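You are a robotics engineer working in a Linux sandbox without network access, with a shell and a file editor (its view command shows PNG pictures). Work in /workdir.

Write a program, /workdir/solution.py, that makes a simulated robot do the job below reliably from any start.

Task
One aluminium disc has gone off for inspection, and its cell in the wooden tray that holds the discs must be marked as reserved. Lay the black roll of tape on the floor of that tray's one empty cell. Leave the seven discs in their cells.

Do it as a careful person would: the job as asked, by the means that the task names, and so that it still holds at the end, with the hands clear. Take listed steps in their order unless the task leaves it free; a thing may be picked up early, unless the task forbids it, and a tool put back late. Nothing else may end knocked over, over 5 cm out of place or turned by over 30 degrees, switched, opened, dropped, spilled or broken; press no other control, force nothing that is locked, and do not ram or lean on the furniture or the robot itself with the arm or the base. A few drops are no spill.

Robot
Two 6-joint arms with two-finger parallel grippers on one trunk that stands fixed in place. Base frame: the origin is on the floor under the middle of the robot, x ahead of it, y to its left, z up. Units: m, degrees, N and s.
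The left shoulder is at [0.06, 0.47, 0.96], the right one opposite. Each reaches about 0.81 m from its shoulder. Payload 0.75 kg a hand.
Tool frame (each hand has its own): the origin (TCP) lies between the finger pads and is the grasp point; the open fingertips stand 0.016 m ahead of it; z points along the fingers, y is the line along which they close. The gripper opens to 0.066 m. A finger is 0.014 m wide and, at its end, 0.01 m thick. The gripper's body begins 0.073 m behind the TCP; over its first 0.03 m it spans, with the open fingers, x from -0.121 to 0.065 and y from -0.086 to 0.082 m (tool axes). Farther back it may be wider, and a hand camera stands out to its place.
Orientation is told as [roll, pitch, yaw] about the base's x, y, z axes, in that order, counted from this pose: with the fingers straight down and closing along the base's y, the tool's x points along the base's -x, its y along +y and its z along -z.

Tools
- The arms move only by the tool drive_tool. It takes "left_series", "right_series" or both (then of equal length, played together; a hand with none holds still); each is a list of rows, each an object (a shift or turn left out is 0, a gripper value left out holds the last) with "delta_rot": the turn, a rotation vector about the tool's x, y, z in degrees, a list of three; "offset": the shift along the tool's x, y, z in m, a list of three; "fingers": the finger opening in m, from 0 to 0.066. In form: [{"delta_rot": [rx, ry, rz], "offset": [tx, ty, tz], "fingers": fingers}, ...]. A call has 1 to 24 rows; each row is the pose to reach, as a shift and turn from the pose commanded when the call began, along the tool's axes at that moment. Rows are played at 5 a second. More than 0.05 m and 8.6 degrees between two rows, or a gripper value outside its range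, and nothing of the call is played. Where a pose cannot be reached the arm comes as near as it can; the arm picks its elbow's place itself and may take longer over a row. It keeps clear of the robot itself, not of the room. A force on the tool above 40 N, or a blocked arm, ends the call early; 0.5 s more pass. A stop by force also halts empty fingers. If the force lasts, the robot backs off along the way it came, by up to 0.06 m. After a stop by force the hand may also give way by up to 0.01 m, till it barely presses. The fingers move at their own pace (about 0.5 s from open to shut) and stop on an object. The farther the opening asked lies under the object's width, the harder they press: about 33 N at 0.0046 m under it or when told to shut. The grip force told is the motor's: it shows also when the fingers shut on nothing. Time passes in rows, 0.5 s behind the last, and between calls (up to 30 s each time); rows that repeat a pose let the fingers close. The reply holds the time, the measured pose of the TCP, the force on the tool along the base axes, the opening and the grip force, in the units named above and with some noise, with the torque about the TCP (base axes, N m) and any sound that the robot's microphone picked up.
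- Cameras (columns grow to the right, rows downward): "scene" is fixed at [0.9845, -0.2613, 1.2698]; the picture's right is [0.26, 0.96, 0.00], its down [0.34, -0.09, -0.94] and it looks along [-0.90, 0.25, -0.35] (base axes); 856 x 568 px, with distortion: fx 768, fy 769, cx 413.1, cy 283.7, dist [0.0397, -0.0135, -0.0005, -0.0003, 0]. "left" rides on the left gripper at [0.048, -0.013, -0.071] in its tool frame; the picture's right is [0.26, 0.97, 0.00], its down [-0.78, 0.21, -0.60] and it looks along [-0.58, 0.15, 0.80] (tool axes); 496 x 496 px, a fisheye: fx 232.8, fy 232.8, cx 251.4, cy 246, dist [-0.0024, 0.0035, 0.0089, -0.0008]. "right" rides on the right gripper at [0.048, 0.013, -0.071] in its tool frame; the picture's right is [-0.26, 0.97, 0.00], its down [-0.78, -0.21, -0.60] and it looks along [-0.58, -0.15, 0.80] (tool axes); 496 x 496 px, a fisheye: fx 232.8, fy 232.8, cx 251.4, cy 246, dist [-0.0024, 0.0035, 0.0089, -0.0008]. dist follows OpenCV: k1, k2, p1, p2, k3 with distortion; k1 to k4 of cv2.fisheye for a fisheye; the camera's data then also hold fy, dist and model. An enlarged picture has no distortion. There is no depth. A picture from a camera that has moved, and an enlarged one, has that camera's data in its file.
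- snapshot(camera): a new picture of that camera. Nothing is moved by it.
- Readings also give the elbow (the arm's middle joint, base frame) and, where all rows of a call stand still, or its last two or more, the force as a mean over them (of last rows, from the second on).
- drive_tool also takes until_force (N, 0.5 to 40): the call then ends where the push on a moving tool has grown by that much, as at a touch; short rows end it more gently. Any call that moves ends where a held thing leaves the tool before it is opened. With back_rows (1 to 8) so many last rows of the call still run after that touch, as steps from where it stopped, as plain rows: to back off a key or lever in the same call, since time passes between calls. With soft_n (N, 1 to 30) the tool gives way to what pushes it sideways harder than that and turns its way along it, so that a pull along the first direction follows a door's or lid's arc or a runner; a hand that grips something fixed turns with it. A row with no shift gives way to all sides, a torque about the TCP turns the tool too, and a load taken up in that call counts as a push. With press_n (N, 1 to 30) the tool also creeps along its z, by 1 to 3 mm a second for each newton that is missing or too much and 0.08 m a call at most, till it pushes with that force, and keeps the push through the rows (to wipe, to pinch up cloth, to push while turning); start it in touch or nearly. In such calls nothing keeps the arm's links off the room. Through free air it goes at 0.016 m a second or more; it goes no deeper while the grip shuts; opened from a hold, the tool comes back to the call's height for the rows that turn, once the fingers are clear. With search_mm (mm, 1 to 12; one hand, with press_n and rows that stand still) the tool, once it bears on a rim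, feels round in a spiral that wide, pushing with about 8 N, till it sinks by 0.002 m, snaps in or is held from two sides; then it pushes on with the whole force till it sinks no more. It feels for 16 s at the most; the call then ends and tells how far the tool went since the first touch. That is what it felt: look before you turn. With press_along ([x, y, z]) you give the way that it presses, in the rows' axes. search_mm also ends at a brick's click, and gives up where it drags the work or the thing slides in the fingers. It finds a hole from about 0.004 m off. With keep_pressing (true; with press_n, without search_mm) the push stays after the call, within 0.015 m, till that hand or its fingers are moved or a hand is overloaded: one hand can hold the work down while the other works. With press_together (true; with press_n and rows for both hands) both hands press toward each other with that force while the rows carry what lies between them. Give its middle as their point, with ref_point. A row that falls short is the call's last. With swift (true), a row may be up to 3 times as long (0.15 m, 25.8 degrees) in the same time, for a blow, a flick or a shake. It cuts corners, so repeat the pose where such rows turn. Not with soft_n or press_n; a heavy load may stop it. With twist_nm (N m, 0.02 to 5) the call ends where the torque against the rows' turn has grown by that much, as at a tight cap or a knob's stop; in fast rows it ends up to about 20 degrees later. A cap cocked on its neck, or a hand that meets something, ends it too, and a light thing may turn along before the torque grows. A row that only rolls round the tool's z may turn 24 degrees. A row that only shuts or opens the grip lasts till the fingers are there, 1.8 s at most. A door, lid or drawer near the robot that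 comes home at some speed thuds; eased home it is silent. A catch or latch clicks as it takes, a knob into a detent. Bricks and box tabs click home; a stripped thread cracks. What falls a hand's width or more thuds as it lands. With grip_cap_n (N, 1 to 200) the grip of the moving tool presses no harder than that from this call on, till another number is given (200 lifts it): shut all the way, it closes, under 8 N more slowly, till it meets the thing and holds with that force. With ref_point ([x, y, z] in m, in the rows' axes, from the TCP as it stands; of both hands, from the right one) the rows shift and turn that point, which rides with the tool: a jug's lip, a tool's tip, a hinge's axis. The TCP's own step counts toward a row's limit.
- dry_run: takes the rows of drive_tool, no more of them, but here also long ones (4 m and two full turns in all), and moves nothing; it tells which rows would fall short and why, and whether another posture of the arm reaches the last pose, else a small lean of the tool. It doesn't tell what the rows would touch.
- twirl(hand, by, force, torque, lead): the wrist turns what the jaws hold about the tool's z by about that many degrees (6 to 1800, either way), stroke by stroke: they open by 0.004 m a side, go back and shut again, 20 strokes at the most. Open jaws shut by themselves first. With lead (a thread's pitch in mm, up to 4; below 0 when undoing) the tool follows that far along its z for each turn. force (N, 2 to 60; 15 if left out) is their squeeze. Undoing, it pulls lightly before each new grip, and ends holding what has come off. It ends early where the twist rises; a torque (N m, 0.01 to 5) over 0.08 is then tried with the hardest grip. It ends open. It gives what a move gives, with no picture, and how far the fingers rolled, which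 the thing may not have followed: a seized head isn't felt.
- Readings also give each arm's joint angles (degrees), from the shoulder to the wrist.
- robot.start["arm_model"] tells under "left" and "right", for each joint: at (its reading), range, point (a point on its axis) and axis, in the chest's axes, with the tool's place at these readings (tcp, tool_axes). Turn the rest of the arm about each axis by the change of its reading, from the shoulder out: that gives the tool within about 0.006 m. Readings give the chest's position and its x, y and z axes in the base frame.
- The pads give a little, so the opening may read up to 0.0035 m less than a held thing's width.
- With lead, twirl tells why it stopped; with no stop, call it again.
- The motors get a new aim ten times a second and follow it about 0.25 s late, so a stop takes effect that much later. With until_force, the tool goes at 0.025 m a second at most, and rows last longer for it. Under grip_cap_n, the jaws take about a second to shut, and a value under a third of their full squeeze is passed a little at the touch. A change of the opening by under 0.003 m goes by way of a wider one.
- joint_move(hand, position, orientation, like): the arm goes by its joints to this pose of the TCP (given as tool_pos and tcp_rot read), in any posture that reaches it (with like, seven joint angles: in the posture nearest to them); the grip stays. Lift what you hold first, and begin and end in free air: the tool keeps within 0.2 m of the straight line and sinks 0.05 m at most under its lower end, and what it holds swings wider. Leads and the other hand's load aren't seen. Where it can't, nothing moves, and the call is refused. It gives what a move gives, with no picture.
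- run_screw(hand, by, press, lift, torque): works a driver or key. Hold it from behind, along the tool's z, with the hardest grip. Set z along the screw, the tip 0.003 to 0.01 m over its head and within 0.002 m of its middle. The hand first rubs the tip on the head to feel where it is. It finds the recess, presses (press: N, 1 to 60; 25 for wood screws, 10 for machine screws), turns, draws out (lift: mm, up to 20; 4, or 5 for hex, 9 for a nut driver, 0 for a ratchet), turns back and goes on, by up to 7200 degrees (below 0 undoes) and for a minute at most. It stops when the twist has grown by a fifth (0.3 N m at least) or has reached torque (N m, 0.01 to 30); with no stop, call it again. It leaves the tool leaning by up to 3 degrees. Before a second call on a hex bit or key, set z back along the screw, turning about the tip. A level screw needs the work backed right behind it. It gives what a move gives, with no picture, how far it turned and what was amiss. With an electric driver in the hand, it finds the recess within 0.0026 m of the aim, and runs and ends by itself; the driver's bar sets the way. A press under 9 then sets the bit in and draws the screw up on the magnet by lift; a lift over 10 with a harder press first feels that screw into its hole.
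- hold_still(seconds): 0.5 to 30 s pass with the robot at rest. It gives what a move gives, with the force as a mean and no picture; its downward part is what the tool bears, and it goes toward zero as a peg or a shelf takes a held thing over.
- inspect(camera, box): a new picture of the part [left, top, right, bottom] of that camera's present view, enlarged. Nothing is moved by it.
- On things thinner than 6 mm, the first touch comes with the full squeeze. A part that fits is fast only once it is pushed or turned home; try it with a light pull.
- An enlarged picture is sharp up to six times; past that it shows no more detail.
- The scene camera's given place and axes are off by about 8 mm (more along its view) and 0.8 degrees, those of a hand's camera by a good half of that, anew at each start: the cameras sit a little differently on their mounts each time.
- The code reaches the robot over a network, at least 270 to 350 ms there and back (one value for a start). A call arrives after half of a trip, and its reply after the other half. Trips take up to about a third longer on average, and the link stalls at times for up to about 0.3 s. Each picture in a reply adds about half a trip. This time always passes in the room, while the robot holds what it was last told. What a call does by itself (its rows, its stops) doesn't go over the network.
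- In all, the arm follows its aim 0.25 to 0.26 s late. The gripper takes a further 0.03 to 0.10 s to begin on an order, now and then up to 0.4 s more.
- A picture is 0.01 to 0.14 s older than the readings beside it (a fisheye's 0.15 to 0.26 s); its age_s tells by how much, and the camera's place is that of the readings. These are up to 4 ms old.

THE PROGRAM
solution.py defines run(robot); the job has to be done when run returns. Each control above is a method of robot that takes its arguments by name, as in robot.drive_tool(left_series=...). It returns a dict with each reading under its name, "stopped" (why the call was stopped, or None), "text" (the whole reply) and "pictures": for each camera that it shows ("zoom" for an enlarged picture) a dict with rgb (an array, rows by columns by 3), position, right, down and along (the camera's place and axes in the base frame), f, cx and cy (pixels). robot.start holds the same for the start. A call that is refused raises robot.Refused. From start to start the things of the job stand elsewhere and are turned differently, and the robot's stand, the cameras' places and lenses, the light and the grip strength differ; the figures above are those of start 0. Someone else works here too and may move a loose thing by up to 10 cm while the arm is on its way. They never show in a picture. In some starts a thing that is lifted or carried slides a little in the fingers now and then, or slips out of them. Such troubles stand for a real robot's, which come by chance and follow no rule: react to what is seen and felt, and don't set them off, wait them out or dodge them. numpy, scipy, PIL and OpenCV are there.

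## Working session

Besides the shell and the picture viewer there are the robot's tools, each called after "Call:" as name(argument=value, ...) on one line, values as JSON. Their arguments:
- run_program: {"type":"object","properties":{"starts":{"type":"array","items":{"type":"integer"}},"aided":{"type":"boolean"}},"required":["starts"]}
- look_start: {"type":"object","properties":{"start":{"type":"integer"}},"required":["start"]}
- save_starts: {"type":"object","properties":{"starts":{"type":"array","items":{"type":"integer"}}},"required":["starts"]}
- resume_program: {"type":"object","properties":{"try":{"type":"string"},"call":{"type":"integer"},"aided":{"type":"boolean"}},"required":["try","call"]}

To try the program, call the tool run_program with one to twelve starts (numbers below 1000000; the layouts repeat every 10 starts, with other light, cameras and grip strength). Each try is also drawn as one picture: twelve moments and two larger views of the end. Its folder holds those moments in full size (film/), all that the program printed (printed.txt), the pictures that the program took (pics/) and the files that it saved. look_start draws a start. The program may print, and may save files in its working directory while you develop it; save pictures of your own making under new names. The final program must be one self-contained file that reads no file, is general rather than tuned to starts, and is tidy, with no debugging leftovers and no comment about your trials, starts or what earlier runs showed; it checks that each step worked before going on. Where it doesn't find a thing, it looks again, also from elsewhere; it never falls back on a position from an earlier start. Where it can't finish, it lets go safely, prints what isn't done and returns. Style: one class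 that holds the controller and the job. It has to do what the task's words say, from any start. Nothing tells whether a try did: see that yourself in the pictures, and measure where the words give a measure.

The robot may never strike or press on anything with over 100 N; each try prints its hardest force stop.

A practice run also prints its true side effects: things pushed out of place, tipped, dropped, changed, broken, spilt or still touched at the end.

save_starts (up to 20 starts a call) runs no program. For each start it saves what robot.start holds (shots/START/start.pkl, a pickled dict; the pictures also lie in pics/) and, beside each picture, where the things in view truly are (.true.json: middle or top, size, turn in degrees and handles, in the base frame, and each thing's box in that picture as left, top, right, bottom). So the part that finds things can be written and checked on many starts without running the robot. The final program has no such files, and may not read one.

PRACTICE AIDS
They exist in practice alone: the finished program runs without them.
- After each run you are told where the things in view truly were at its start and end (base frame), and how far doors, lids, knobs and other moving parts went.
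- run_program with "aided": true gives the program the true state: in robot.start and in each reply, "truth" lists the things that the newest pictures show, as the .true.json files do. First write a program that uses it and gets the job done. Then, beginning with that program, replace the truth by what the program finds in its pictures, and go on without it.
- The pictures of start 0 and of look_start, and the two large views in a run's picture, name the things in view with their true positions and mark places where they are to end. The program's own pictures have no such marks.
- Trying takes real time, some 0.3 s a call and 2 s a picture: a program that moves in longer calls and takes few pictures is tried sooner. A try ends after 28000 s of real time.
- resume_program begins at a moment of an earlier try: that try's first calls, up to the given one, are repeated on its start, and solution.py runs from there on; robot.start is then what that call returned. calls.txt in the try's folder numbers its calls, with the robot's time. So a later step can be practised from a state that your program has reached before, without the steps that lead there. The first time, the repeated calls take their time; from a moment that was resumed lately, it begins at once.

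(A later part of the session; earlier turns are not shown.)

```bash
cd /workdir && cat build.sh && wc -l dev/p*.py && cat dev/p0_head.py dev/p1_cam.py dev/p2_find.py
```

```text
cd /workdir
cat dev/p[0-5]_*.py > dev/core.py
if [ "$1" = final ]; then cat dev/core.py dev/p8_run.py > solution.py; else cat dev/core.py dev/p9_dev.py $1 > solution.py; fi
python3 -c "import ast;ast.parse(open('solution.py').read())"
   32 dev/p0_head.py
  135 dev/p1_cam.py
  183 dev/p2_find.py
  255 dev/p3_hand.py
  136 dev/p4_plan.py
  195 dev/p5_job.py
    4 dev/p8_run.py
   88 dev/p9_dev.py
 1028 total
"""Lay the black roll of tape on the floor of the disc tray's one empty cell."""
from itertools import permutations

import cv2
import numpy as np
from scipy.optimize import least_squares
from scipy.spatial import cKDTree
from scipy.spatial.transform import Rotation


class TapeJob:
    """Finds roll and cell, pinches the roll by its wall, lays it down and checks the result.

    Lengths are in metres, in the base frame. Heights count from the table: each picture is
    levelled on the table's hole grid, which also tells how far the arm's readings are off.
    """

    TABLE, HOLE_PITCH = 0.900, 0.0303
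    CELL_FLOOR, WALL_TOP, DISC_TOP = 0.928, 0.940, 0.946
    CELL_PITCH, CELL_HALF, DISC_RADIUS = 0.1155, 0.0545, 0.048
    OUTER, INNER, HEIGHT = 0.036, 0.019, 0.019
    CARRY, HOVER = 0.968, 0.956
    SEARCH_MATCH, TRACK_MATCH = 0.69, 0.45

    SHOULDER = {"left": np.array([0.06, 0.47, 0.96]), "right": np.array([0.06, -0.47, 0.96])}
    WRIST_REACH, HAND_LENGTH = 0.604, 0.200
    TIP_Z, TIP_NEAR, TIP_FAR = 0.0175, 0.0083, -0.0013
    FLARE_NEAR, FLARE_FAR, FLARE_BACK = 0.19, -0.42, 0.485
    WIDE, PINCH, RELEASE = 0.066, 0.040, 0.031
    UP = np.array([0.0, 0.0, 1.0])
    DOWN = np.diag([-1.0, 1.0, -1.0])

    # ------------------------------------------------------------------ geometry

    @staticmethod
    def turn(vector):
        return Rotation.from_rotvec(vector).as_matrix()

    @classmethod
    def align(cls, start, end):
        """The smallest rotation that takes one unit vector to another."""
        axis = np.cross(start, end)
        sine = np.linalg.norm(axis)
        return cls.turn(axis / (sine + 1e-12) * np.arctan2(sine, np.dot(start, end)))

    @staticmethod
    def grid(*axes):
        return np.stack(np.meshgrid(*axes, indexing="ij"), -1).reshape(-1, len(axes))

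    @staticmethod
    def climb(score, start, spread, rounds=8, samples=120):
        """Maximises a score that rates many candidates at once; returns the best and its score."""
        random = np.random.default_rng(0)
        best, spread = np.array(start, float), np.array(spread, float)
        for _ in range(rounds):
            tries = best + random.normal(size=(samples, len(best))) * spread
            tries[0] = best
            scores = score(tries)
            best, spread = tries[scores.argmax()], spread * 0.7
        return best, scores.max()

    # ------------------------------------------------------------------ pictures

    @staticmethod
    def project(view, points):
        x, y, z = np.moveaxis((points - view["p"]) @ view["R"], -1, 0)
        k = view["dist"]
        if view["model"] == "fisheye":
            off_axis = np.hypot(x, y) + 1e-12
            angle = np.minimum(np.arctan2(off_axis, z), 1.5)
            a2 = angle * angle
            scale = angle * (1 + a2 * (k[0] + a2 * (k[1] + a2 * (k[2] + a2 * k[3])))) / off_axis
            a, b = x * scale, y * scale
        else:
            x, y = x / np.maximum(z, 1e-3), y / np.maximum(z, 1e-3)
            r2 = np.minimum(x * x + y * y, 1.5)
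            scale = 1 + r2 * (k[0] + r2 * (k[1] + r2 * k[4]))
            a = x * scale + 2 * k[2] * x * y + k[3] * (r2 + 2 * x * x)
            b = y * scale + 2 * k[3] * x * y + k[2] * (r2 + 2 * y * y)
        return np.stack([view["cx"] + view["f"] * a, view["cy"] + view["fy"] * b], -1)

    @staticmethod
    def sample(image, pixels):
        flat = pixels.reshape(-1, 2).astype(np.float32)
        padded = np.resize(flat, (len(flat) // 1024 + 1, 1024, 2))
        values = cv2.remap(image, padded, None, cv2.INTER_LINEAR, borderValue=0)
        return values.ravel()[:len(flat)].reshape(pixels.shape[:-1])

    def contrast(self, view, points, outward, reach, layer="light"):
        """The step in a picture layer across edge points, and whether these are in sight."""
        pixels = self.project(view, points)
        across = self.project(view, points + 0.001 * outward) - pixels
        across *= reach / (np.linalg.norm(across, axis=-1, keepdims=True) + 1e-9)
        step = self.sample(view[layer], pixels + across) - self.sample(view[layer], pixels - across)
        return step, self.sample(view["clear"], pixels)

    def top_view(self, view, layer, around, half, height, step):
        """A layer as seen from straight above on a level plane, and the plane's points."""
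        ticks = np.arange(-half, half + step / 2, step)
        points = self.grid(around[0] + ticks, around[1] + ticks, [height])
        points = points.reshape(len(ticks), len(ticks), 3)
        pixels = self.project(view, points)
        return self.sample(view[layer], pixels), self.sample(view["clear"], pixels), points

    def make_view(self, picture):
        """Camera pose and the layers that the finders use: light (log), yellow and clear."""
        rgb = cv2.GaussianBlur(picture["rgb"].astype(np.float32), (0, 0), 0.6)
        axes = np.array([picture["right"], picture["down"], picture["along"]]).T
        view = dict(picture, p=np.array(picture["position"], float), levelled=False,
                    R=Rotation.from_matrix(axes).as_matrix(), light=np.log(rgb.mean(2) + 8))
        rows, columns = np.indices(rgb.shape[:2])
        clear = np.zeros(rgb.shape[:2], np.float32)
        clear[3:-3, 3:-3] = 1
        if view["model"] == "fisheye":
            clear[np.hypot(columns - view["cx"], rows - view["cy"]) > 1.11 * view["f"]] = 0
        yellow = (rgb[..., 1] - rgb[..., 2]) / (rgb[..., 1] + rgb[..., 2] + 20)
        lit = (clear > 0) & (view["light"] >= np.median(view["light"][clear > 0]))
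        view.update(clear=clear, yellow=yellow - np.percentile(yellow[lit], 25))
        return view

    def table_holes(self, view, around):
        light, clear, points = self.top_view(view, "light", around, 0.27, self.TABLE, 0.001)
        kernel = cv2.getStructuringElement(cv2.MORPH_ELLIPSE, (17, 17))
        ground = cv2.morphologyEx(cv2.GaussianBlur(light, (0, 0), 1), cv2.MORPH_CLOSE, kernel)
        dark = (ground - light > 0.33) & (clear > 0.9)
        _, _, stats, middles = cv2.connectedComponentsWithStats(dark.astype(np.uint8))
        wide, high, area = stats[:, 2], stats[:, 3], stats[:, 4]
        round_ = (np.maximum(wide, high) < 1.6 * np.minimum(wide, high)) & (area > 0.6 * wide * high)
        middles = middles[round_ & (area > 20) & (area < 130)]
        return points[0, 0] + 0.001 * np.c_[middles[:, ::-1], np.zeros(len(middles))]

    def fit_hole_grid(self, view, around):
        """The turn that levels the camera, its height over the table and the grid's direction."""
        holes = self.table_holes(view, around)
        if len(holes) < 12:
            return None
        rays = holes - view["p"]
        gaps, near = cKDTree(holes).query(holes, 5)
        links = holes[near[:, 1:]] - holes[:, None]
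        regular = np.abs(gaps[:, 1:] / self.HOLE_PITCH - 1) < 0.25
        cross = (np.exp(4j * np.arctan2(links[..., 1], links[..., 0])) * regular).sum(1)

        def indices(q, seed):
            tilted = rays @ self.turn([q[0], q[1], 0]).T
            flat = tilted[:, :2] * (-q[2] / tilted[:, 2:])
            flat = (flat - flat[seed]) @ self.turn([0, 0, q[3]])[:2, :2]
            return flat / self.HOLE_PITCH * [1 + q[6], 1 - q[6]] - q[4:6]

        best = None
        for seed in np.argsort(3 * np.linalg.norm(rays[:, :2], axis=1) - np.abs(cross))[:3]:
            if regular[seed].sum() < 2:
                continue
            height = -rays[seed, 2] * self.HOLE_PITCH / gaps[seed, 1:][regular[seed]].mean()
            q = np.array([0, 0, height, np.angle(cross[seed]) / 4, 0, 0, 0])
            for radius, slack in ((1.6, .25), (2.5, .2), (4, .2), (7, .15), (20, .12), (20, .06)):
                whole = np.round(indices(q, seed))
                miss = np.linalg.norm(indices(q, seed) - whole, axis=1)
                used = (np.linalg.norm(whole, axis=1) < radius) & (miss < slack)
                q = least_squares(
                    lambda q: np.r_[(indices(q, seed) - whole)[used].ravel(), 0.1 * q[:2], q[6]],
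                    q, loss="soft_l1", f_scale=0.02, max_nfev=20).x
            spread = np.linalg.eigvalsh(np.cov(whole[used].T))[0] if used.sum() >= 12 else 0
            if spread > 0.6 and np.hypot(*q[:2]) < 0.2 and (best is None or used.sum() > best["count"]):
                best = dict(count=used.sum(), tilt=self.turn([q[0], q[1], 0]), height=q[2],
                            direction=q[3], rays=rays[used])
        return best

    # ------------------------------------------------------------------ finding the cell

    def ring_means(self, view, layer, around, half, height, step, rings):
        """Means of a layer over rings (inner, outer radius) around each point of a level plane."""
        values, clear, points = self.top_view(view, layer, around, half, height, step)
        means = []
        for inner, outer in rings:
            ticks = np.arange(-int(outer / step), int(outer / step) + 1) * step
            radius = np.hypot(*np.meshgrid(ticks, ticks))
            kernel = ((radius >= inner) & (radius <= outer)).astype(np.float32)
            seen, total = (cv2.filter2D(image, -1, kernel / kernel.sum(),
                                        borderType=cv2.BORDER_CONSTANT)
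                           for image in (clear, values * clear))
            means.append(np.where(seen > 0.4, total / np.maximum(seen, 0.4), np.nan))
        return points, means

    def find_discs(self, view, around, half):
        """Middles of the aluminium discs: grey rounds with a dark bore and wood all round."""
        plane = (around, half, self.DISC_TOP, 0.002)
        points, (face, frame) = self.ring_means(view, "yellow", *plane, [(0, .044), (.051, .063)])
        _, (bore, boss) = self.ring_means(view, "light", *plane, [(0, .006), (.010, .017)])
        likely = (frame - face > 0.02) & (boss - bore > 0.15)
        rank = np.where(likely, (frame - face) / 0.03 + (boss - bore) / 0.4, 0).astype(np.float32)
        angles = np.linspace(0, 2 * np.pi, 32, endpoint=False)
        out = np.c_[np.cos(angles), np.sin(angles), 0 * angles]

        def edges(tries):
            middles = np.c_[tries, np.full(len(tries), self.DISC_TOP)][:, None]
            rim, seen_rim = self.contrast(view, middles + out * self.DISC_RADIUS, out, 2, "yellow")
            hole, seen_hole = self.contrast(view, middles + out * 0.0075, out, 1.5)
            return (np.tanh(rim / 0.06) * seen_rim + np.tanh(hole / 0.5) * seen_hole).mean(1)

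        discs = []
        for middle in points[likely & (rank == cv2.dilate(rank, np.ones((31, 31))))]:
            pixels = self.project(view, middle + out[:, None] * np.arange(.01, .071, .003)[:, None])
            yellow, seen = self.sample(view["yellow"], pixels), self.sample(view["clear"], pixels)
            whole = seen.min(1) > 0.9
            if whole.sum() >= 14:
                step = yellow[whole, 13:].max(1) - yellow[whole, :11].max(1)
                if (step > 0.02).mean() > 0.75:
                    discs.append(self.climb(edges, middle[:2], [0.002] * 2, 5, 40)[0])
        return np.reshape(discs, (-1, 2))

    def find_cell(self, view, around, half):
        """The wooden, disc-less corner of a square of cells whose diagonal holds two discs."""
        discs = self.find_discs(view, around, half)
        patch = self.grid(*[np.linspace(-0.044, 0.044, 12)] * 2, [0.0])
        patch = patch[np.linalg.norm(patch, axis=1) < 0.045]
        cells = []
        for first, second in permutations(discs, 2):
            diagonal = second - first
            middle = (first + second + [-diagonal[1], diagonal[0]]) / 2
            if (abs(np.linalg.norm(diagonal) / self.CELL_PITCH / np.sqrt(2) - 1) > 0.15
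                    or np.linalg.norm(discs - middle, axis=1).min() < 0.06):
                continue
            cell = self.fit_tray(discs, middle, np.arctan2(*diagonal[::-1]) + np.pi / 4)
            floor = self.project(view, np.r_[cell["p"][:2], self.WALL_TOP] + patch)
            metal = self.project(view, np.r_[first, self.DISC_TOP] + patch)
            seen = self.sample(view["clear"], floor) > 0.9
            grey = np.median(self.sample(view["yellow"], metal)[self.sample(view["clear"], metal) > 0.9])
            wood = seen & (self.sample(view["yellow"], floor) > grey + 0.02)
            if seen.mean() > 0.5 and wood.sum() > 0.25 * seen.sum():
                cells.append(dict(cell, score=wood.sum() / seen.sum()))
        return max(cells, key=lambda cell: cell["score"], default=None)

    def fit_tray(self, discs, middle, yaw):
        """The cell's pose from the grid on which the discs lie, and the discs' grid places."""
        steps = (discs - middle) @ self.turn([0, 0, yaw])[:2, :2] / self.CELL_PITCH
        places = np.round(steps)
        on_grid = np.linalg.norm(steps - places, axis=1) < 0.25
        near = on_grid & (np.abs(places).max(1) <= 1)
        model, seen = places[near] @ [1, 1j] * self.CELL_PITCH, discs[near] @ [1, 1j]
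        yaw = np.angle(np.vdot(model - model.mean(), seen - seen.mean()))
        middle = seen.mean() - model.mean() * np.exp(1j * yaw)
        return dict(p=np.array([middle.real, middle.imag, self.CELL_FLOOR]), yaw=yaw,
                    places=places[on_grid])

    # ------------------------------------------------------------------ finding the roll

    def roll_score(self, view, middles, normals, reach, count=48):
        """How well rolls in these poses match the picture's edges, from 0 to 1."""
        normals = normals * np.sign(((view["p"] - middles) * normals).sum(-1, keepdims=True))
        first = np.cross(normals, [0.61, 0.79, 0.05])
        first /= np.linalg.norm(first, axis=-1, keepdims=True)
        angles = np.linspace(0, 2 * np.pi, count, endpoint=False)[:, None]
        out = first[:, None] * np.cos(angles) + np.cross(normals, first)[:, None] * np.sin(angles)
        rise = normals[:, None] * self.HEIGHT
        top = middles[:, None] + rise / 2
        rim = top + out * (self.OUTER - 0.0003)
        facing = ((view["p"] - rim) * out).sum(-1) > 0
        outline, seen_outline = self.contrast(view, rim - rise * facing[..., None], out, reach)
        shoulder, seen_shoulder = self.contrast(view, rim, out, reach)
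        bore, seen_bore = self.contrast(view, top + out * self.INNER, out, reach)
        seen_shoulder = 0.5 * seen_shoulder * facing
        total = (np.tanh(outline / 0.5) * seen_outline
                 + np.tanh(np.abs(shoulder) / 0.3) * seen_shoulder
                 + 0.5 * np.tanh(np.abs(bore) / 0.3) * seen_bore).sum(-1)
        weight = (seen_outline + seen_shoulder + 0.5 * seen_bore).sum(-1)
        return total / np.maximum(weight, 0.8 * count)

    def fit_roll(self, view, middle, normal, level=False):
        """Refines a roll's pose; a level one keeps its height and axis."""
        across = self.align(self.UP, normal)[:, :2].T
        free = np.array([1, 1, 0, 0, 0] if level else [1, 1, 1, 40, 40])

        def axes(tries):
            normals = normal + tries[:, 3:] @ across
            return normals / np.linalg.norm(normals, axis=1, keepdims=True)

        best = np.r_[middle, 0, 0]
        wide = max(4, 0.0035 * view["f"] / np.linalg.norm(middle - view["p"]))
        for reach, spread, rounds in ((wide, 0.004, 4), (wide / 2, 0.002, 4), (1.5, 0.001, 6)):
            best, score = self.climb(lambda t: self.roll_score(view, t[:, :3], axes(t), reach),
                                     best, spread * free, rounds, 40 if level else 100)
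        return dict(p=best[:3], n=axes(best[None])[0], score=score, level=level)

    def settle(self, view, roll):
        """Takes a roll as lying flat on the table or the cell's floor if that fits as well."""
        ray = (roll["p"] - view["p"]) / (roll["p"] - view["p"])[2]
        fits = [dict(roll, n=roll["n"] * np.sign(roll["n"][2] or 1), score=roll["score"] - 0.05)]
        for base in (self.TABLE, self.CELL_FLOOR):
            rise = base + self.HEIGHT / 2 - roll["p"][2]
            if abs(rise) < 0.016:
                flat = self.fit_roll(view, roll["p"] + ray * rise, self.UP, True)
                if base == self.TABLE or self.cell_offset(flat) < self.CELL_HALF - self.OUTER + 0.003:
                    fits.append(flat)
        return max(fits, key=lambda fit: fit["score"])

    def cell_offset(self, roll):
        """How far a roll is from the cell's middle, toward the nearest wall."""
        return np.abs((roll["p"] - self.cell["p"]) @ self.turn([0, 0, self.cell["yaw"]])[:, :2]).max()

    def find_roll(self, view, around, half):
        """The roll in any pose on the table or the tray, or None."""
        points, (blob, ground) = self.ring_means(
            view, "light", around, half, self.TABLE + self.HEIGHT / 2, 0.004, [(0, .034), (.046, .066)])
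        darkness = np.nan_to_num(ground - blob).astype(np.float32)
        peaks = (darkness > 0.1) & (darkness == cv2.dilate(darkness, np.ones((11, 11))))
        normals = np.array([self.UP] + [self.attitude(heading, lean)[:, 2] for lean in (22, 48, 75)
                                        for heading in range(0, 360, 45)])
        offsets = self.grid(*[np.arange(-0.015, 0.016, 0.005)] * 2, [0.0])
        guesses = []
        for peak in points[peaks][np.argsort(-darkness[peaks])][:12]:
            ray = (peak - view["p"]) / (peak - view["p"])[2]
            flat = np.concatenate([peak + ray * rise + offsets for rise in (0, 0.028, 0.046)])
            middles = np.r_[flat, np.tile(peak + ray * 0.028 + offsets, (len(normals), 1))]
            axes = np.r_[np.tile(self.UP, (len(flat), 1)), np.repeat(normals, len(offsets), 0)]
            scores = self.roll_score(view, middles, axes, 4, 16).reshape(-1, len(offsets))
            for group in np.argsort(-scores.max(1))[:4]:
                index = group * len(offsets) + scores[group].argmax()
                guesses.append((scores[group].max(), middles[index], axes[index]))
        guesses.sort(key=lambda guess: -guess[0])
        fits = [self.fit_roll(view, middle, axis) for _, middle, axis in guesses[:7]]
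        best = max((fit for fit in fits if -0.005 < fit["p"][2] - self.TABLE < 0.1),
                   key=lambda fit: self.evidence(view, fit), default=None)
        return self.settle(view, best) if best and self.evidence(view, best) > self.SEARCH_MATCH else None

    def fit_hold(self, view, held):
        """The roll's pose in the tool frame; it may have slid along the pads or turned on them."""
        slides = self.grid(np.arange(-0.016, 0.017, 0.004), [0.0], np.arange(-0.008, 0.021, 0.004))
        middle = held["p"] * [1, 0, 1] + [0, np.sign(held["p"][1]) * (self.OUTER + self.INNER) / 2, 0]
        guesses = [(np.inf, held["p"], held["n"])]
        for angle in np.radians(np.arange(-40, 41, 8)):
            normal = self.turn([0, angle, 0]) @ held["n"]
            scores = self.roll_score(view, middle + slides, np.tile(normal, (len(slides), 1)), 8)
            guesses.append((scores.max(), middle + slides[scores.argmax()], normal))
        guesses.sort(key=lambda guess: -guess[0])
        return max((self.fit_roll(view, *guess[1:]) for guess in guesses[:4]), key=lambda fit: fit["score"])

    def evidence(self, view, roll):
        """A fit's edge score, raised where its face is dark and lowered where it isn't plain."""
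        face = roll["n"] * np.sign((view["p"] - roll["p"]) @ roll["n"]) * self.HEIGHT / 2
        pixels = self.project(view, self.circle(roll, (self.OUTER + self.INNER) / 2) + face)
        light = self.sample(view["light"], pixels)[self.sample(view["clear"], pixels) > 0.9]
        if len(light) < 6:
            return 0
        darkness = np.percentile(view["light"][view["clear"] > 0], 75) - np.median(light)
        return roll["score"] + 0.25 * min(darkness, 0.8) - 1.5 * max(light.std() - 0.1, 0)

    def circle(self, roll, radius):
        angles = np.linspace(0, 2 * np.pi, 24, endpoint=False)
        out = np.c_[np.cos(angles), np.sin(angles), 0 * angles]
        return roll["p"] + radius * out @ self.align(self.UP, roll["n"]).T
```

```bash
cd /workdir && cat dev/p3_hand.py dev/p4_plan.py
```

```text
    # ------------------------------------------------------------------ the hand and its camera

    @classmethod
    def attitude(cls, heading, lean):
        """Tool axes with the fingers leaning toward the heading and closing across it."""
        return Rotation.from_euler("yz", [-lean, heading], degrees=True).as_matrix() @ cls.DOWN

    def bearing(self, hand, point):
        away = point - self.SHOULDER[hand]
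        return np.degrees(np.arctan2(away[1], away[0]))

    def reading(self, hand):
        angles = Rotation.from_euler("xyz", self.state[hand + "_tcp_rot"], degrees=True)
        return np.array(self.state[hand + "_tool_pos"]), angles.as_matrix() @ self.DOWN

    def pose(self, hand):
        """The tool's true pose: its reading, corrected by what the last picture showed."""
        p, R = self.reading(hand)
        return p + self.UP * self.lift_error[hand], R @ self.turn_error[hand]

    def opening(self, hand):
        return self.state[hand + "_grip_width"]

    def finger_points(self, side, opening, depths):
        """The corners of one finger's cross-sections at these distances from its tip."""
        points = []
        for depth in depths:
            back = 0.001 + self.FLARE_BACK * depth + (0.008 if depth > 0.046 else 0)
            near = self.TIP_NEAR + self.FLARE_NEAR * depth + (0.001 if depth > 0.046 else 0)
            far = self.TIP_FAR + self.FLARE_FAR * depth
            points += [[x, side * (opening / 2 + y), self.TIP_Z - depth]
                       for x in (far, near) for y in (0, back)]
        return np.array(points)

    def tool_view(self, view, hand):
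        """The same picture with the camera's pose in the tool frame."""
        return dict(view, p=self.lens_p[hand] + self.lens_shift[hand], R=self.lens_R[hand])

    def calibrate_lens(self, hand, views):
        """Finds where the camera truly sits from the outline of the wide open fingertips."""
        points, outward = [], []
        for side in (-1, 1):
            near = np.array([self.TIP_NEAR, side * (self.WIDE / 2 + 0.0005), self.TIP_Z])
            far = np.array([self.TIP_FAR, near[1], self.TIP_Z])
            for share in np.linspace(0.04, 1, 12):
                points += [near + 0.025 * share * np.array([self.FLARE_NEAR, side * self.FLARE_BACK, -1]),
                           far + 0.025 * share * np.array([self.FLARE_FAR, side * 0.12, -1]),
                           near + share * (far - near)]
                outward += [[1, 0, 0], [0, -side, 0], [0, -side, 0]]
        points, outward = np.array(points), np.array(outward)
        brightest = np.max([view["light"] for view in views], 0)
        view = dict(views[0], p=self.lens_p[hand], R=self.lens_R[hand], light=brightest)

        def score(shifts, reach):
            return np.tanh(self.contrast(view, points - shifts[:, None], outward, reach)[0] / 0.8).mean(1)

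        shifts = self.grid(*[np.arange(-0.015, 0.0151, 0.0015)] * 3)
        shift, value = self.climb(lambda s: score(s, 1.3), shifts[score(shifts, 3).argmax()], [0.0015] * 3)
        if value > max(self.lens_score[hand], 0.45):
            self.lens_shift[hand], self.lens_score[hand] = shift, value

    def hide(self, view, points):
        """Marks the part of a picture that these points enclose as out of sight."""
        outline = cv2.convexHull(np.round(self.project(view, points)).astype(np.int32))
        cv2.fillConvexPoly(view["clear"], outline, 0)
        cv2.polylines(view["clear"], [outline], True, 0, 6)

    def look(self, hand):
        """A picture from the hand, with the fingers masked and the camera's true pose."""
        view = self.make_view(self.robot.snapshot(camera=hand)["pictures"][hand])
        if self.opening(hand) > self.WIDE - 0.001 and len(self.open_views[hand]) < 4:
            self.open_views[hand].append(view)
            self.calibrate_lens(hand, self.open_views[hand])
        inside = self.tool_view(view, hand)
        view["clear"][int(view["cy"] + 0.8 * view["f"]):] = 0
        for side in (-1, 1):
            for depths in (np.linspace(0, 0.045, 4), np.linspace(0.047, 0.085, 4)):
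                self.hide(inside, self.finger_points(side, self.opening(hand), depths))

        read_R = view["R"] @ self.lens_R[hand].T
        read_p = view["p"] - read_R @ self.lens_p[hand]

        def place_camera():
            p, R = read_p + self.UP * self.lift_error[hand], read_R @ self.turn_error[hand]
            view.update(p=p + R @ inside["p"], R=R @ inside["R"], tool=(p, R))

        place_camera()
        holes = self.fit_hole_grid(view, view["p"] + 0.08 * view["R"][:, 2])
        if holes:
            swing = 0.0
            if self.grid_direction is not None:
                swing = (self.grid_direction - holes["direction"] + np.pi / 4) % (np.pi / 2) - np.pi / 4
            R = self.turn([0, 0, swing]) @ holes["tilt"] @ view["tool"][1]
            lift = self.TABLE + holes["height"] - (R @ inside["p"])[2] - read_p[2]
            if Rotation.from_matrix(read_R.T @ R).magnitude() < 0.22 and abs(lift) < 0.05:
                self.turn_error[hand], self.lift_error[hand] = read_R.T @ R, lift
                place_camera()
                rays = holes["rays"] @ (self.turn([0, 0, swing]) @ holes["tilt"]).T
                view.update(levelled=True, holes=view["p"] - rays * holes["height"] / rays[:, 2:])
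        return view

    def look_at_scene(self):
        view = self.make_view(self.robot.snapshot(camera="scene")["pictures"]["scene"])
        view.update(self.scene_pose)
        return view

    # ------------------------------------------------------------------ moving

    def drive(self, hand, p, R, pace):
        """One call toward a true pose; tells why it was stopped. Sag cancels out of the rows."""
        here, axes = self.pose(hand)
        shift = self.turn_error[hand] @ axes.T @ (self.reachable(hand, p, R) - here)
        spin = self.turn_error[hand] @ Rotation.from_matrix(axes.T @ R).as_rotvec(degrees=True)
        count = min(int(max(np.linalg.norm(shift) / pace, np.linalg.norm(spin) / 5)) + 1, 23)
        rows = [dict(offset=(shift * k / count).tolist(), delta_rot=(spin * k / count).tolist())
                for k in range(1, count + 1)]
        self.state = self.robot.drive_tool(**{hand + "_series": rows + rows[-1:]})
        return self.state["stopped"]

    def set_fingers(self, hand, opening):
        rows = [dict(fingers=float(opening))] * 2
        self.state = self.robot.drive_tool(**{hand + "_series": rows})

    def holds_roll(self, hand):
        return 0.011 < self.opening(hand) < 0.028

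    def reach_margin(self, hand, p, R):
        """How far the wrist stays inside the arm's reach at a true pose of the tool."""
        wrist = p - self.UP * self.lift_error[hand] - self.HAND_LENGTH * R @ self.turn_error[hand][2]
        return self.WRIST_REACH - np.linalg.norm(wrist - self.SHOULDER[hand])

    def reachable(self, hand, p, R):
        """The place, drawn level toward the shoulder as far as the arm's reach asks."""
        inward = self.attitude(self.bearing(hand, p), 0)[:, 0]
        for _ in range(4):
            p = p + inward * max(0.004 - self.reach_margin(hand, p, R), 0)
        return p

    def rise(self, hand, height):
        """Goes straight up to at least this height."""
        start, R = self.pose(hand)
        for _ in range(4):
            if self.pose(hand)[0][2] > height - 0.004:
                return True
            if self.drive(hand, np.r_[start[:2], height], R, 0.008 if self.holds_roll(hand) else 0.02):
                break
        return self.pose(hand)[0][2] > height - 0.008

    def glide(self, hand, p, R, height):
        """Goes level till it is over a place; False if something holds it up.

        Joint friction lets the tool sink when it sets off sideways, so low paths go in short
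        stages, and each stage makes good the height lost.
        """
        stage = 0.025 if self.holds_roll(hand) else 0.3
        for _ in range(30):
            here, axes = self.pose(hand)
            level = max(here[2], height)
            way = self.reachable(hand, np.r_[p[:2], level], R)[:2] - here[:2]
            spin = Rotation.from_matrix(R @ axes.T).as_rotvec()
            length = max(np.linalg.norm(way), 0.1 * np.linalg.norm(spin))
            if length < 0.008:
                return True
            share = 1 / np.ceil(length / stage)
            goal, axes = np.r_[here[:2] + share * way, level], self.turn(share * spin) @ axes
            goal = self.reachable(hand, goal, axes)
            if (self.drive(hand, goal, axes, 0.012 if self.holds_roll(hand) else 0.03)
                    or np.linalg.norm((goal - self.pose(hand)[0])[:2]) > 0.02):
                break
        return False

    def lower(self, hand, p, R, axis):
        """Comes down on a pose in short steps till it is there or bears; tells what is left."""
        free, stalls = None, 0
        left = (self.pose(hand)[0] - p) @ axis
        for _ in range(int(left / 0.004) + 8):
            here, axes = self.pose(hand)
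            aside = p - here + left * axis
            step = (aside * (np.linalg.norm(aside) > 0.0025)
                    - axis * np.clip(left, 0.003, max(0.005, left / 4)))
            if Rotation.from_matrix(axes.T @ R).magnitude() > 0.04:
                axes = R
            if left < 0.001 or stalls == 2 or self.drive(hand, here + step, axes, 0.005):
                break
            gained = (here - self.pose(hand)[0]) @ axis
            left -= gained
            push = np.array(self.state[hand + "_contact_force"]) @ axis
            if gained > 0.003:
                free = min(free or np.inf, max(push, 7))
            if push > (free or 10) + 10:
                break
            stalls = stalls + 1 if gained < 0.0012 and push > (free or 8) + 1.5 else 0
        return (self.pose(hand)[0] - p) @ axis

    def travel(self, hand, p, R, height):
        """Goes to over a pose at no less than this height, higher if something is in the way."""
        here, axes = self.pose(hand)
        spin = Rotation.from_matrix(R @ axes.T).as_rotvec()
        for height in height + np.arange(0, 0.16, 0.05):
            start, end = (np.r_[place[:2], max(here[2], height)] for place in (here, p))
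            if all(self.room(start + share * (end - start), self.turn(share * spin) @ axes,
                             self.opening(hand)) > 0 for share in np.linspace(0.1, 0.9, 6)):
                break
        return self.rise(hand, height) and self.glide(hand, p, R, height)

    def fly(self, hand, p, R):
        """Takes the empty hand to a pose well clear of everything."""
        self.rise(hand, self.DISC_TOP + 0.07)
        here, axes = self.pose(hand)
        spin = Rotation.from_matrix(R @ axes.T).as_rotvec()
        if any(self.room(here + share * (p - here), self.turn(share * spin) @ axes, self.WIDE) < 0.5
               for share in np.linspace(0.1, 0.9, 6)):
            self.travel(hand, p, R, p[2])
        for _ in range(3):
            here, axes = self.pose(hand)
            miss = np.linalg.norm(p - here) + 0.1 * Rotation.from_matrix(axes.T @ R).magnitude()
            if miss < 0.025 or self.drive(hand, p, R, 0.03):
                break

    def park(self, hand):
        """Takes an arm up and back to its own side."""
        rest = np.array([0.28, np.sign(self.SHOULDER[hand][1]) * 0.37, self.TABLE + 0.30])
        self.fly(hand, rest, self.attitude(self.bearing(hand, rest), 0))

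    def take_hand(self, hand):
        """Makes this hand the working one, with the other out of its way."""
        if hand != self.hand:
            self.park("left" if hand == "right" else "right")
            self.hand = hand

    def view_from(self, target, distance, swing=0.0):
        """Looks at a place from as nearly straight above as the working arm can."""
        hand = self.hand
        for lean in range(0, 55, 5):
            R = self.attitude(self.bearing(hand, target) + swing, lean)
            p = target - distance * R[:, 2] - R @ self.lens_p[hand]
            if self.reach_margin(hand, p, R) > 0.02:
                break
        for p in p + self.UP * np.arange(0, 0.16, 0.03)[:, None]:
            p = self.reachable(hand, p, R)
            if self.room(p, R, self.WIDE) > 0.9:
                break
        self.fly(hand, p, R)
        return self.look(hand)

    def sweep(self):
        """Pictures of the whole bench from high up, each with the place that it looks at."""
        for hand in sorted(self.SHOULDER, key=lambda hand: hand != self.hand):
            self.take_hand(hand)
            for heading in np.array([-65, -40, -10, 25]) * np.sign(self.SHOULDER[hand][1]):
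                ahead = -self.attitude(heading, 0)[:, 0]
                p = np.r_[(self.SHOULDER[hand] + 0.42 * ahead)[:2], self.TABLE + 0.24]
                self.fly(hand, p, self.attitude(heading, 20))
                yield self.look(hand), p + 0.08 * ahead

    # ------------------------------------------------------------------ planning

    def map_obstacles(self, views):
        """Points that fill the tray and whatever else is wooden in every picture that shows it."""
        axes = self.turn([0, 0, self.cell["yaw"]])
        origin = np.r_[self.cell["p"][:2], 0]
        ticks = np.arange(-0.0605, 0.0606, 0.0055)
        block = self.grid(ticks, ticks, np.linspace(self.TABLE + 0.004, self.WALL_TOP, 7))
        in_wall = np.abs(block[:, :2]).max(1) > self.CELL_HALF
        disc = self.grid(ticks, ticks, [self.DISC_TOP])
        disc = disc[np.hypot(disc[:, 0], disc[:, 1]) < self.DISC_RADIUS + 0.003]
        places = self.cell["places"]
        tray = [block[in_wall]] + [np.r_[block, disc] + np.r_[place * self.CELL_PITCH, 0]
                                   for place in places]
        tray = np.concatenate(tray) @ axes.T + origin

        ticks = np.arange(-0.45, 0.451, 0.01)
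        space = self.grid(ticks, ticks, self.TABLE + np.arange(0.012, 0.17, 0.02)) + origin
        space = space[cKDTree(tray[:, :2]).query(space[:, :2])[0] > 0.06]
        wooden, other = np.zeros(len(space)), np.zeros(len(space))
        for view in views:
            pixels = self.project(view, space)
            seen = self.sample(view["clear"], pixels) > 0.9
            wood = self.sample(view["yellow"], pixels) > 0.04
            wooden, other = wooden + (seen & wood), other + (seen & ~wood)
        self.obstacles = cKDTree(np.r_[tray, space[(wooden >= 2) & (other == 0)]])

    def room(self, p, R, opening):
        """The hand's clearance from obstacles and table, as a share of what is comfortable."""
        if self.obstacles is None:
            return 1
        depths = [0, 0.008, 0.016, 0.025, 0.035, 0.045, 0.055, 0.07]
        fingers = np.concatenate([self.finger_points(side, opening, depths) for side in (-1, 1)])
        body = self.grid(np.linspace(-0.121, 0.065, 10), np.linspace(-0.086, 0.086, 9), [-0.073])
        fingers, body = p + fingers @ R.T, p + body @ R.T
        finger_gap = self.obstacles.query(fingers, distance_upper_bound=0.03)[0].min()
        body_gap = self.obstacles.query(body, distance_upper_bound=0.04)[0].min()
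        return min((finger_gap - 0.003) / 0.009, (body_gap - 0.008) / 0.02,
                   (body[:, 2].min() - self.TABLE - 0.003) / 0.015, 1)

    def hold(self, lean, side):
        """The roll's middle and axis in the tool frame, with one finger central in its bore."""
        slope = np.radians(lean)
        depth = 0.015 - 0.002 * lean / 45
        tip = self.TIP_NEAR - self.TIP_FAR
        rear = -depth * np.tan(slope + np.arctan(self.FLARE_NEAR))
        front = tip * np.cos(slope) + (depth - tip * np.sin(slope)) * max(
            np.tan(-np.arctan(self.FLARE_FAR) - slope), 0)
        R = self.attitude(0, lean)
        middle = np.array([(rear + front) / 2 + 0.004 * np.sin(slope), side * 0.0245, depth - self.HEIGHT / 2])
        return dict(p=[self.TIP_NEAR, 0, self.TIP_Z] + R.T @ middle, n=R.T @ self.UP)

    def tool_for(self, held, middle, normal, heading, extra_lean=0.0):
        """The tool pose that puts a roll, held so, at this place with this axis."""
        lean = np.degrees(np.arctan2(-held["n"][0], -held["n"][2]))
        level = self.attitude(heading, lean)
        R = self.align(level @ held["n"], normal) @ level
        R = self.attitude(heading, extra_lean) @ self.attitude(heading, 0).T @ R
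        return middle - R @ held["p"], R

    def rate(self, hand, p, R, opening, lift):
        """Worst of reach and room at a pose and over it: 1 is comfortable, below 0 won't do."""
        reach = min(self.reach_margin(hand, p + self.UP * h, R) for h in (0, lift)) / 0.012
        return reach if reach < 0 else min(reach, self.room(p, R, opening))

    def laying_pose(self, held, spot, way):
        """The tool pose at which a roll, held so and laid in this way, touches down on a spot."""
        slant = np.radians(abs(way["extra_lean"]))
        middle = spot + way["shift"] + self.UP * (self.HEIGHT / 2 * np.cos(slant) + self.OUTER * np.sin(slant))
        return self.tool_for(held, middle, self.UP, way["heading"], way["extra_lean"])

    def plan_laying(self, hand, held, spot, extra_leans=(0, 4, 8)):
        """The best way to lay a roll, held so, on a spot, or None."""
        bearing = self.bearing(hand, spot)
        inward = self.attitude(bearing, 0)[:, 0]
        options = self.grid(np.arange(-60, 61, 15), extra_leans, [0, 0.004, 0.008], [0, 0.004])
        costs = np.abs(options) @ [0.001, 0.03, 25, 15]
        best, bar = None, -np.inf
        for (swing, extra_lean, short, aside), cost in zip(options[np.argsort(costs)], np.sort(costs)):
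            if 1 - cost <= bar:
                break
            across = np.sign(held["p"][1]) * self.attitude(bearing + swing, 0)[:, 1]
            way = dict(heading=bearing + swing, extra_lean=extra_lean,
                       shift=short * inward + aside * across)
            rating = self.rate(hand, *self.laying_pose(held, spot, way), self.RELEASE, self.HOVER - spot[2])
            if rating >= 0 and rating - cost > bar:
                best, bar = dict(way, score=rating - cost), rating - cost
        return best

    def plan_grasp(self, hand, roll, spot):
        """The grasp that is best both for picking the roll up and for laying it on the spot."""
        bearing = self.bearing(hand, roll["p"])
        lift = max(self.HOVER + self.HEIGHT / 2 - roll["p"][2], 0.03)
        best = dict(score=-np.inf)
        for lean in range(0, 56, 5):
            for side in (-1, 1):
                effort = 0.004 * lean + 0.0006 * max(lean - 35, 0) ** 2
                if 1 - effort <= best["score"]:
                    return best
                held = self.hold(lean, side)
                way = self.plan_laying(hand, held, spot)
                for swing in np.arange(-90, 91, 15) if way else []:
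                    cost = effort + 0.001 * abs(swing) + 1 - way["score"]
                    if 1 - cost > best["score"]:
                        p, R = self.tool_for(held, roll["p"], roll["n"], bearing + swing)
                        rating = self.rate(hand, p, R, self.PINCH, lift)
                        if rating >= 0 and rating - cost > best["score"]:
                            best = dict(score=rating - cost, hand=hand, held=held, spot=spot,
                                        heading=bearing + swing)
        return best

    def free_spot(self, views, near):
        """A bare place on the table, told by its holes, that is handy for the given shoulders."""
        spots = []
        for holes in (view["holes"] for view in views if view["levelled"]):
            around = cKDTree(holes).query_ball_point(holes, 2.3 * self.HOLE_PITCH, return_length=True)
            spots += list(holes[around >= 19])
        return min(spots, default=None,
                   key=lambda spot: max(abs(np.linalg.norm(spot - place) - 0.4) for place in near))

    def choose_plan(self, roll, views):
        """Straight to the cell if that is comfortable, else first to a better place on the table."""
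        def best_for(spot):
            plans = [self.plan_grasp(hand, roll, spot) for hand in self.SHOULDER]
            return max(plans, key=lambda plan: plan["score"] + 0.1 * (plan.get("hand") == self.hand))

        plan = best_for(self.cell["p"])
        if plan["score"] < 0.1:
            spot = self.free_spot(views, [self.SHOULDER[self.nearest_hand(place["p"])] for place in (roll, self.cell)])
            if spot is not None and np.linalg.norm(spot - roll["p"]) > 0.04:
                plan = max(plan, best_for(spot), key=lambda plan: plan["score"])
        return plan if "hand" in plan else None

    def nearest_hand(self, *places):
        return min(self.SHOULDER, key=lambda hand: np.linalg.norm(places - self.SHOULDER[hand], axis=1).max())
```

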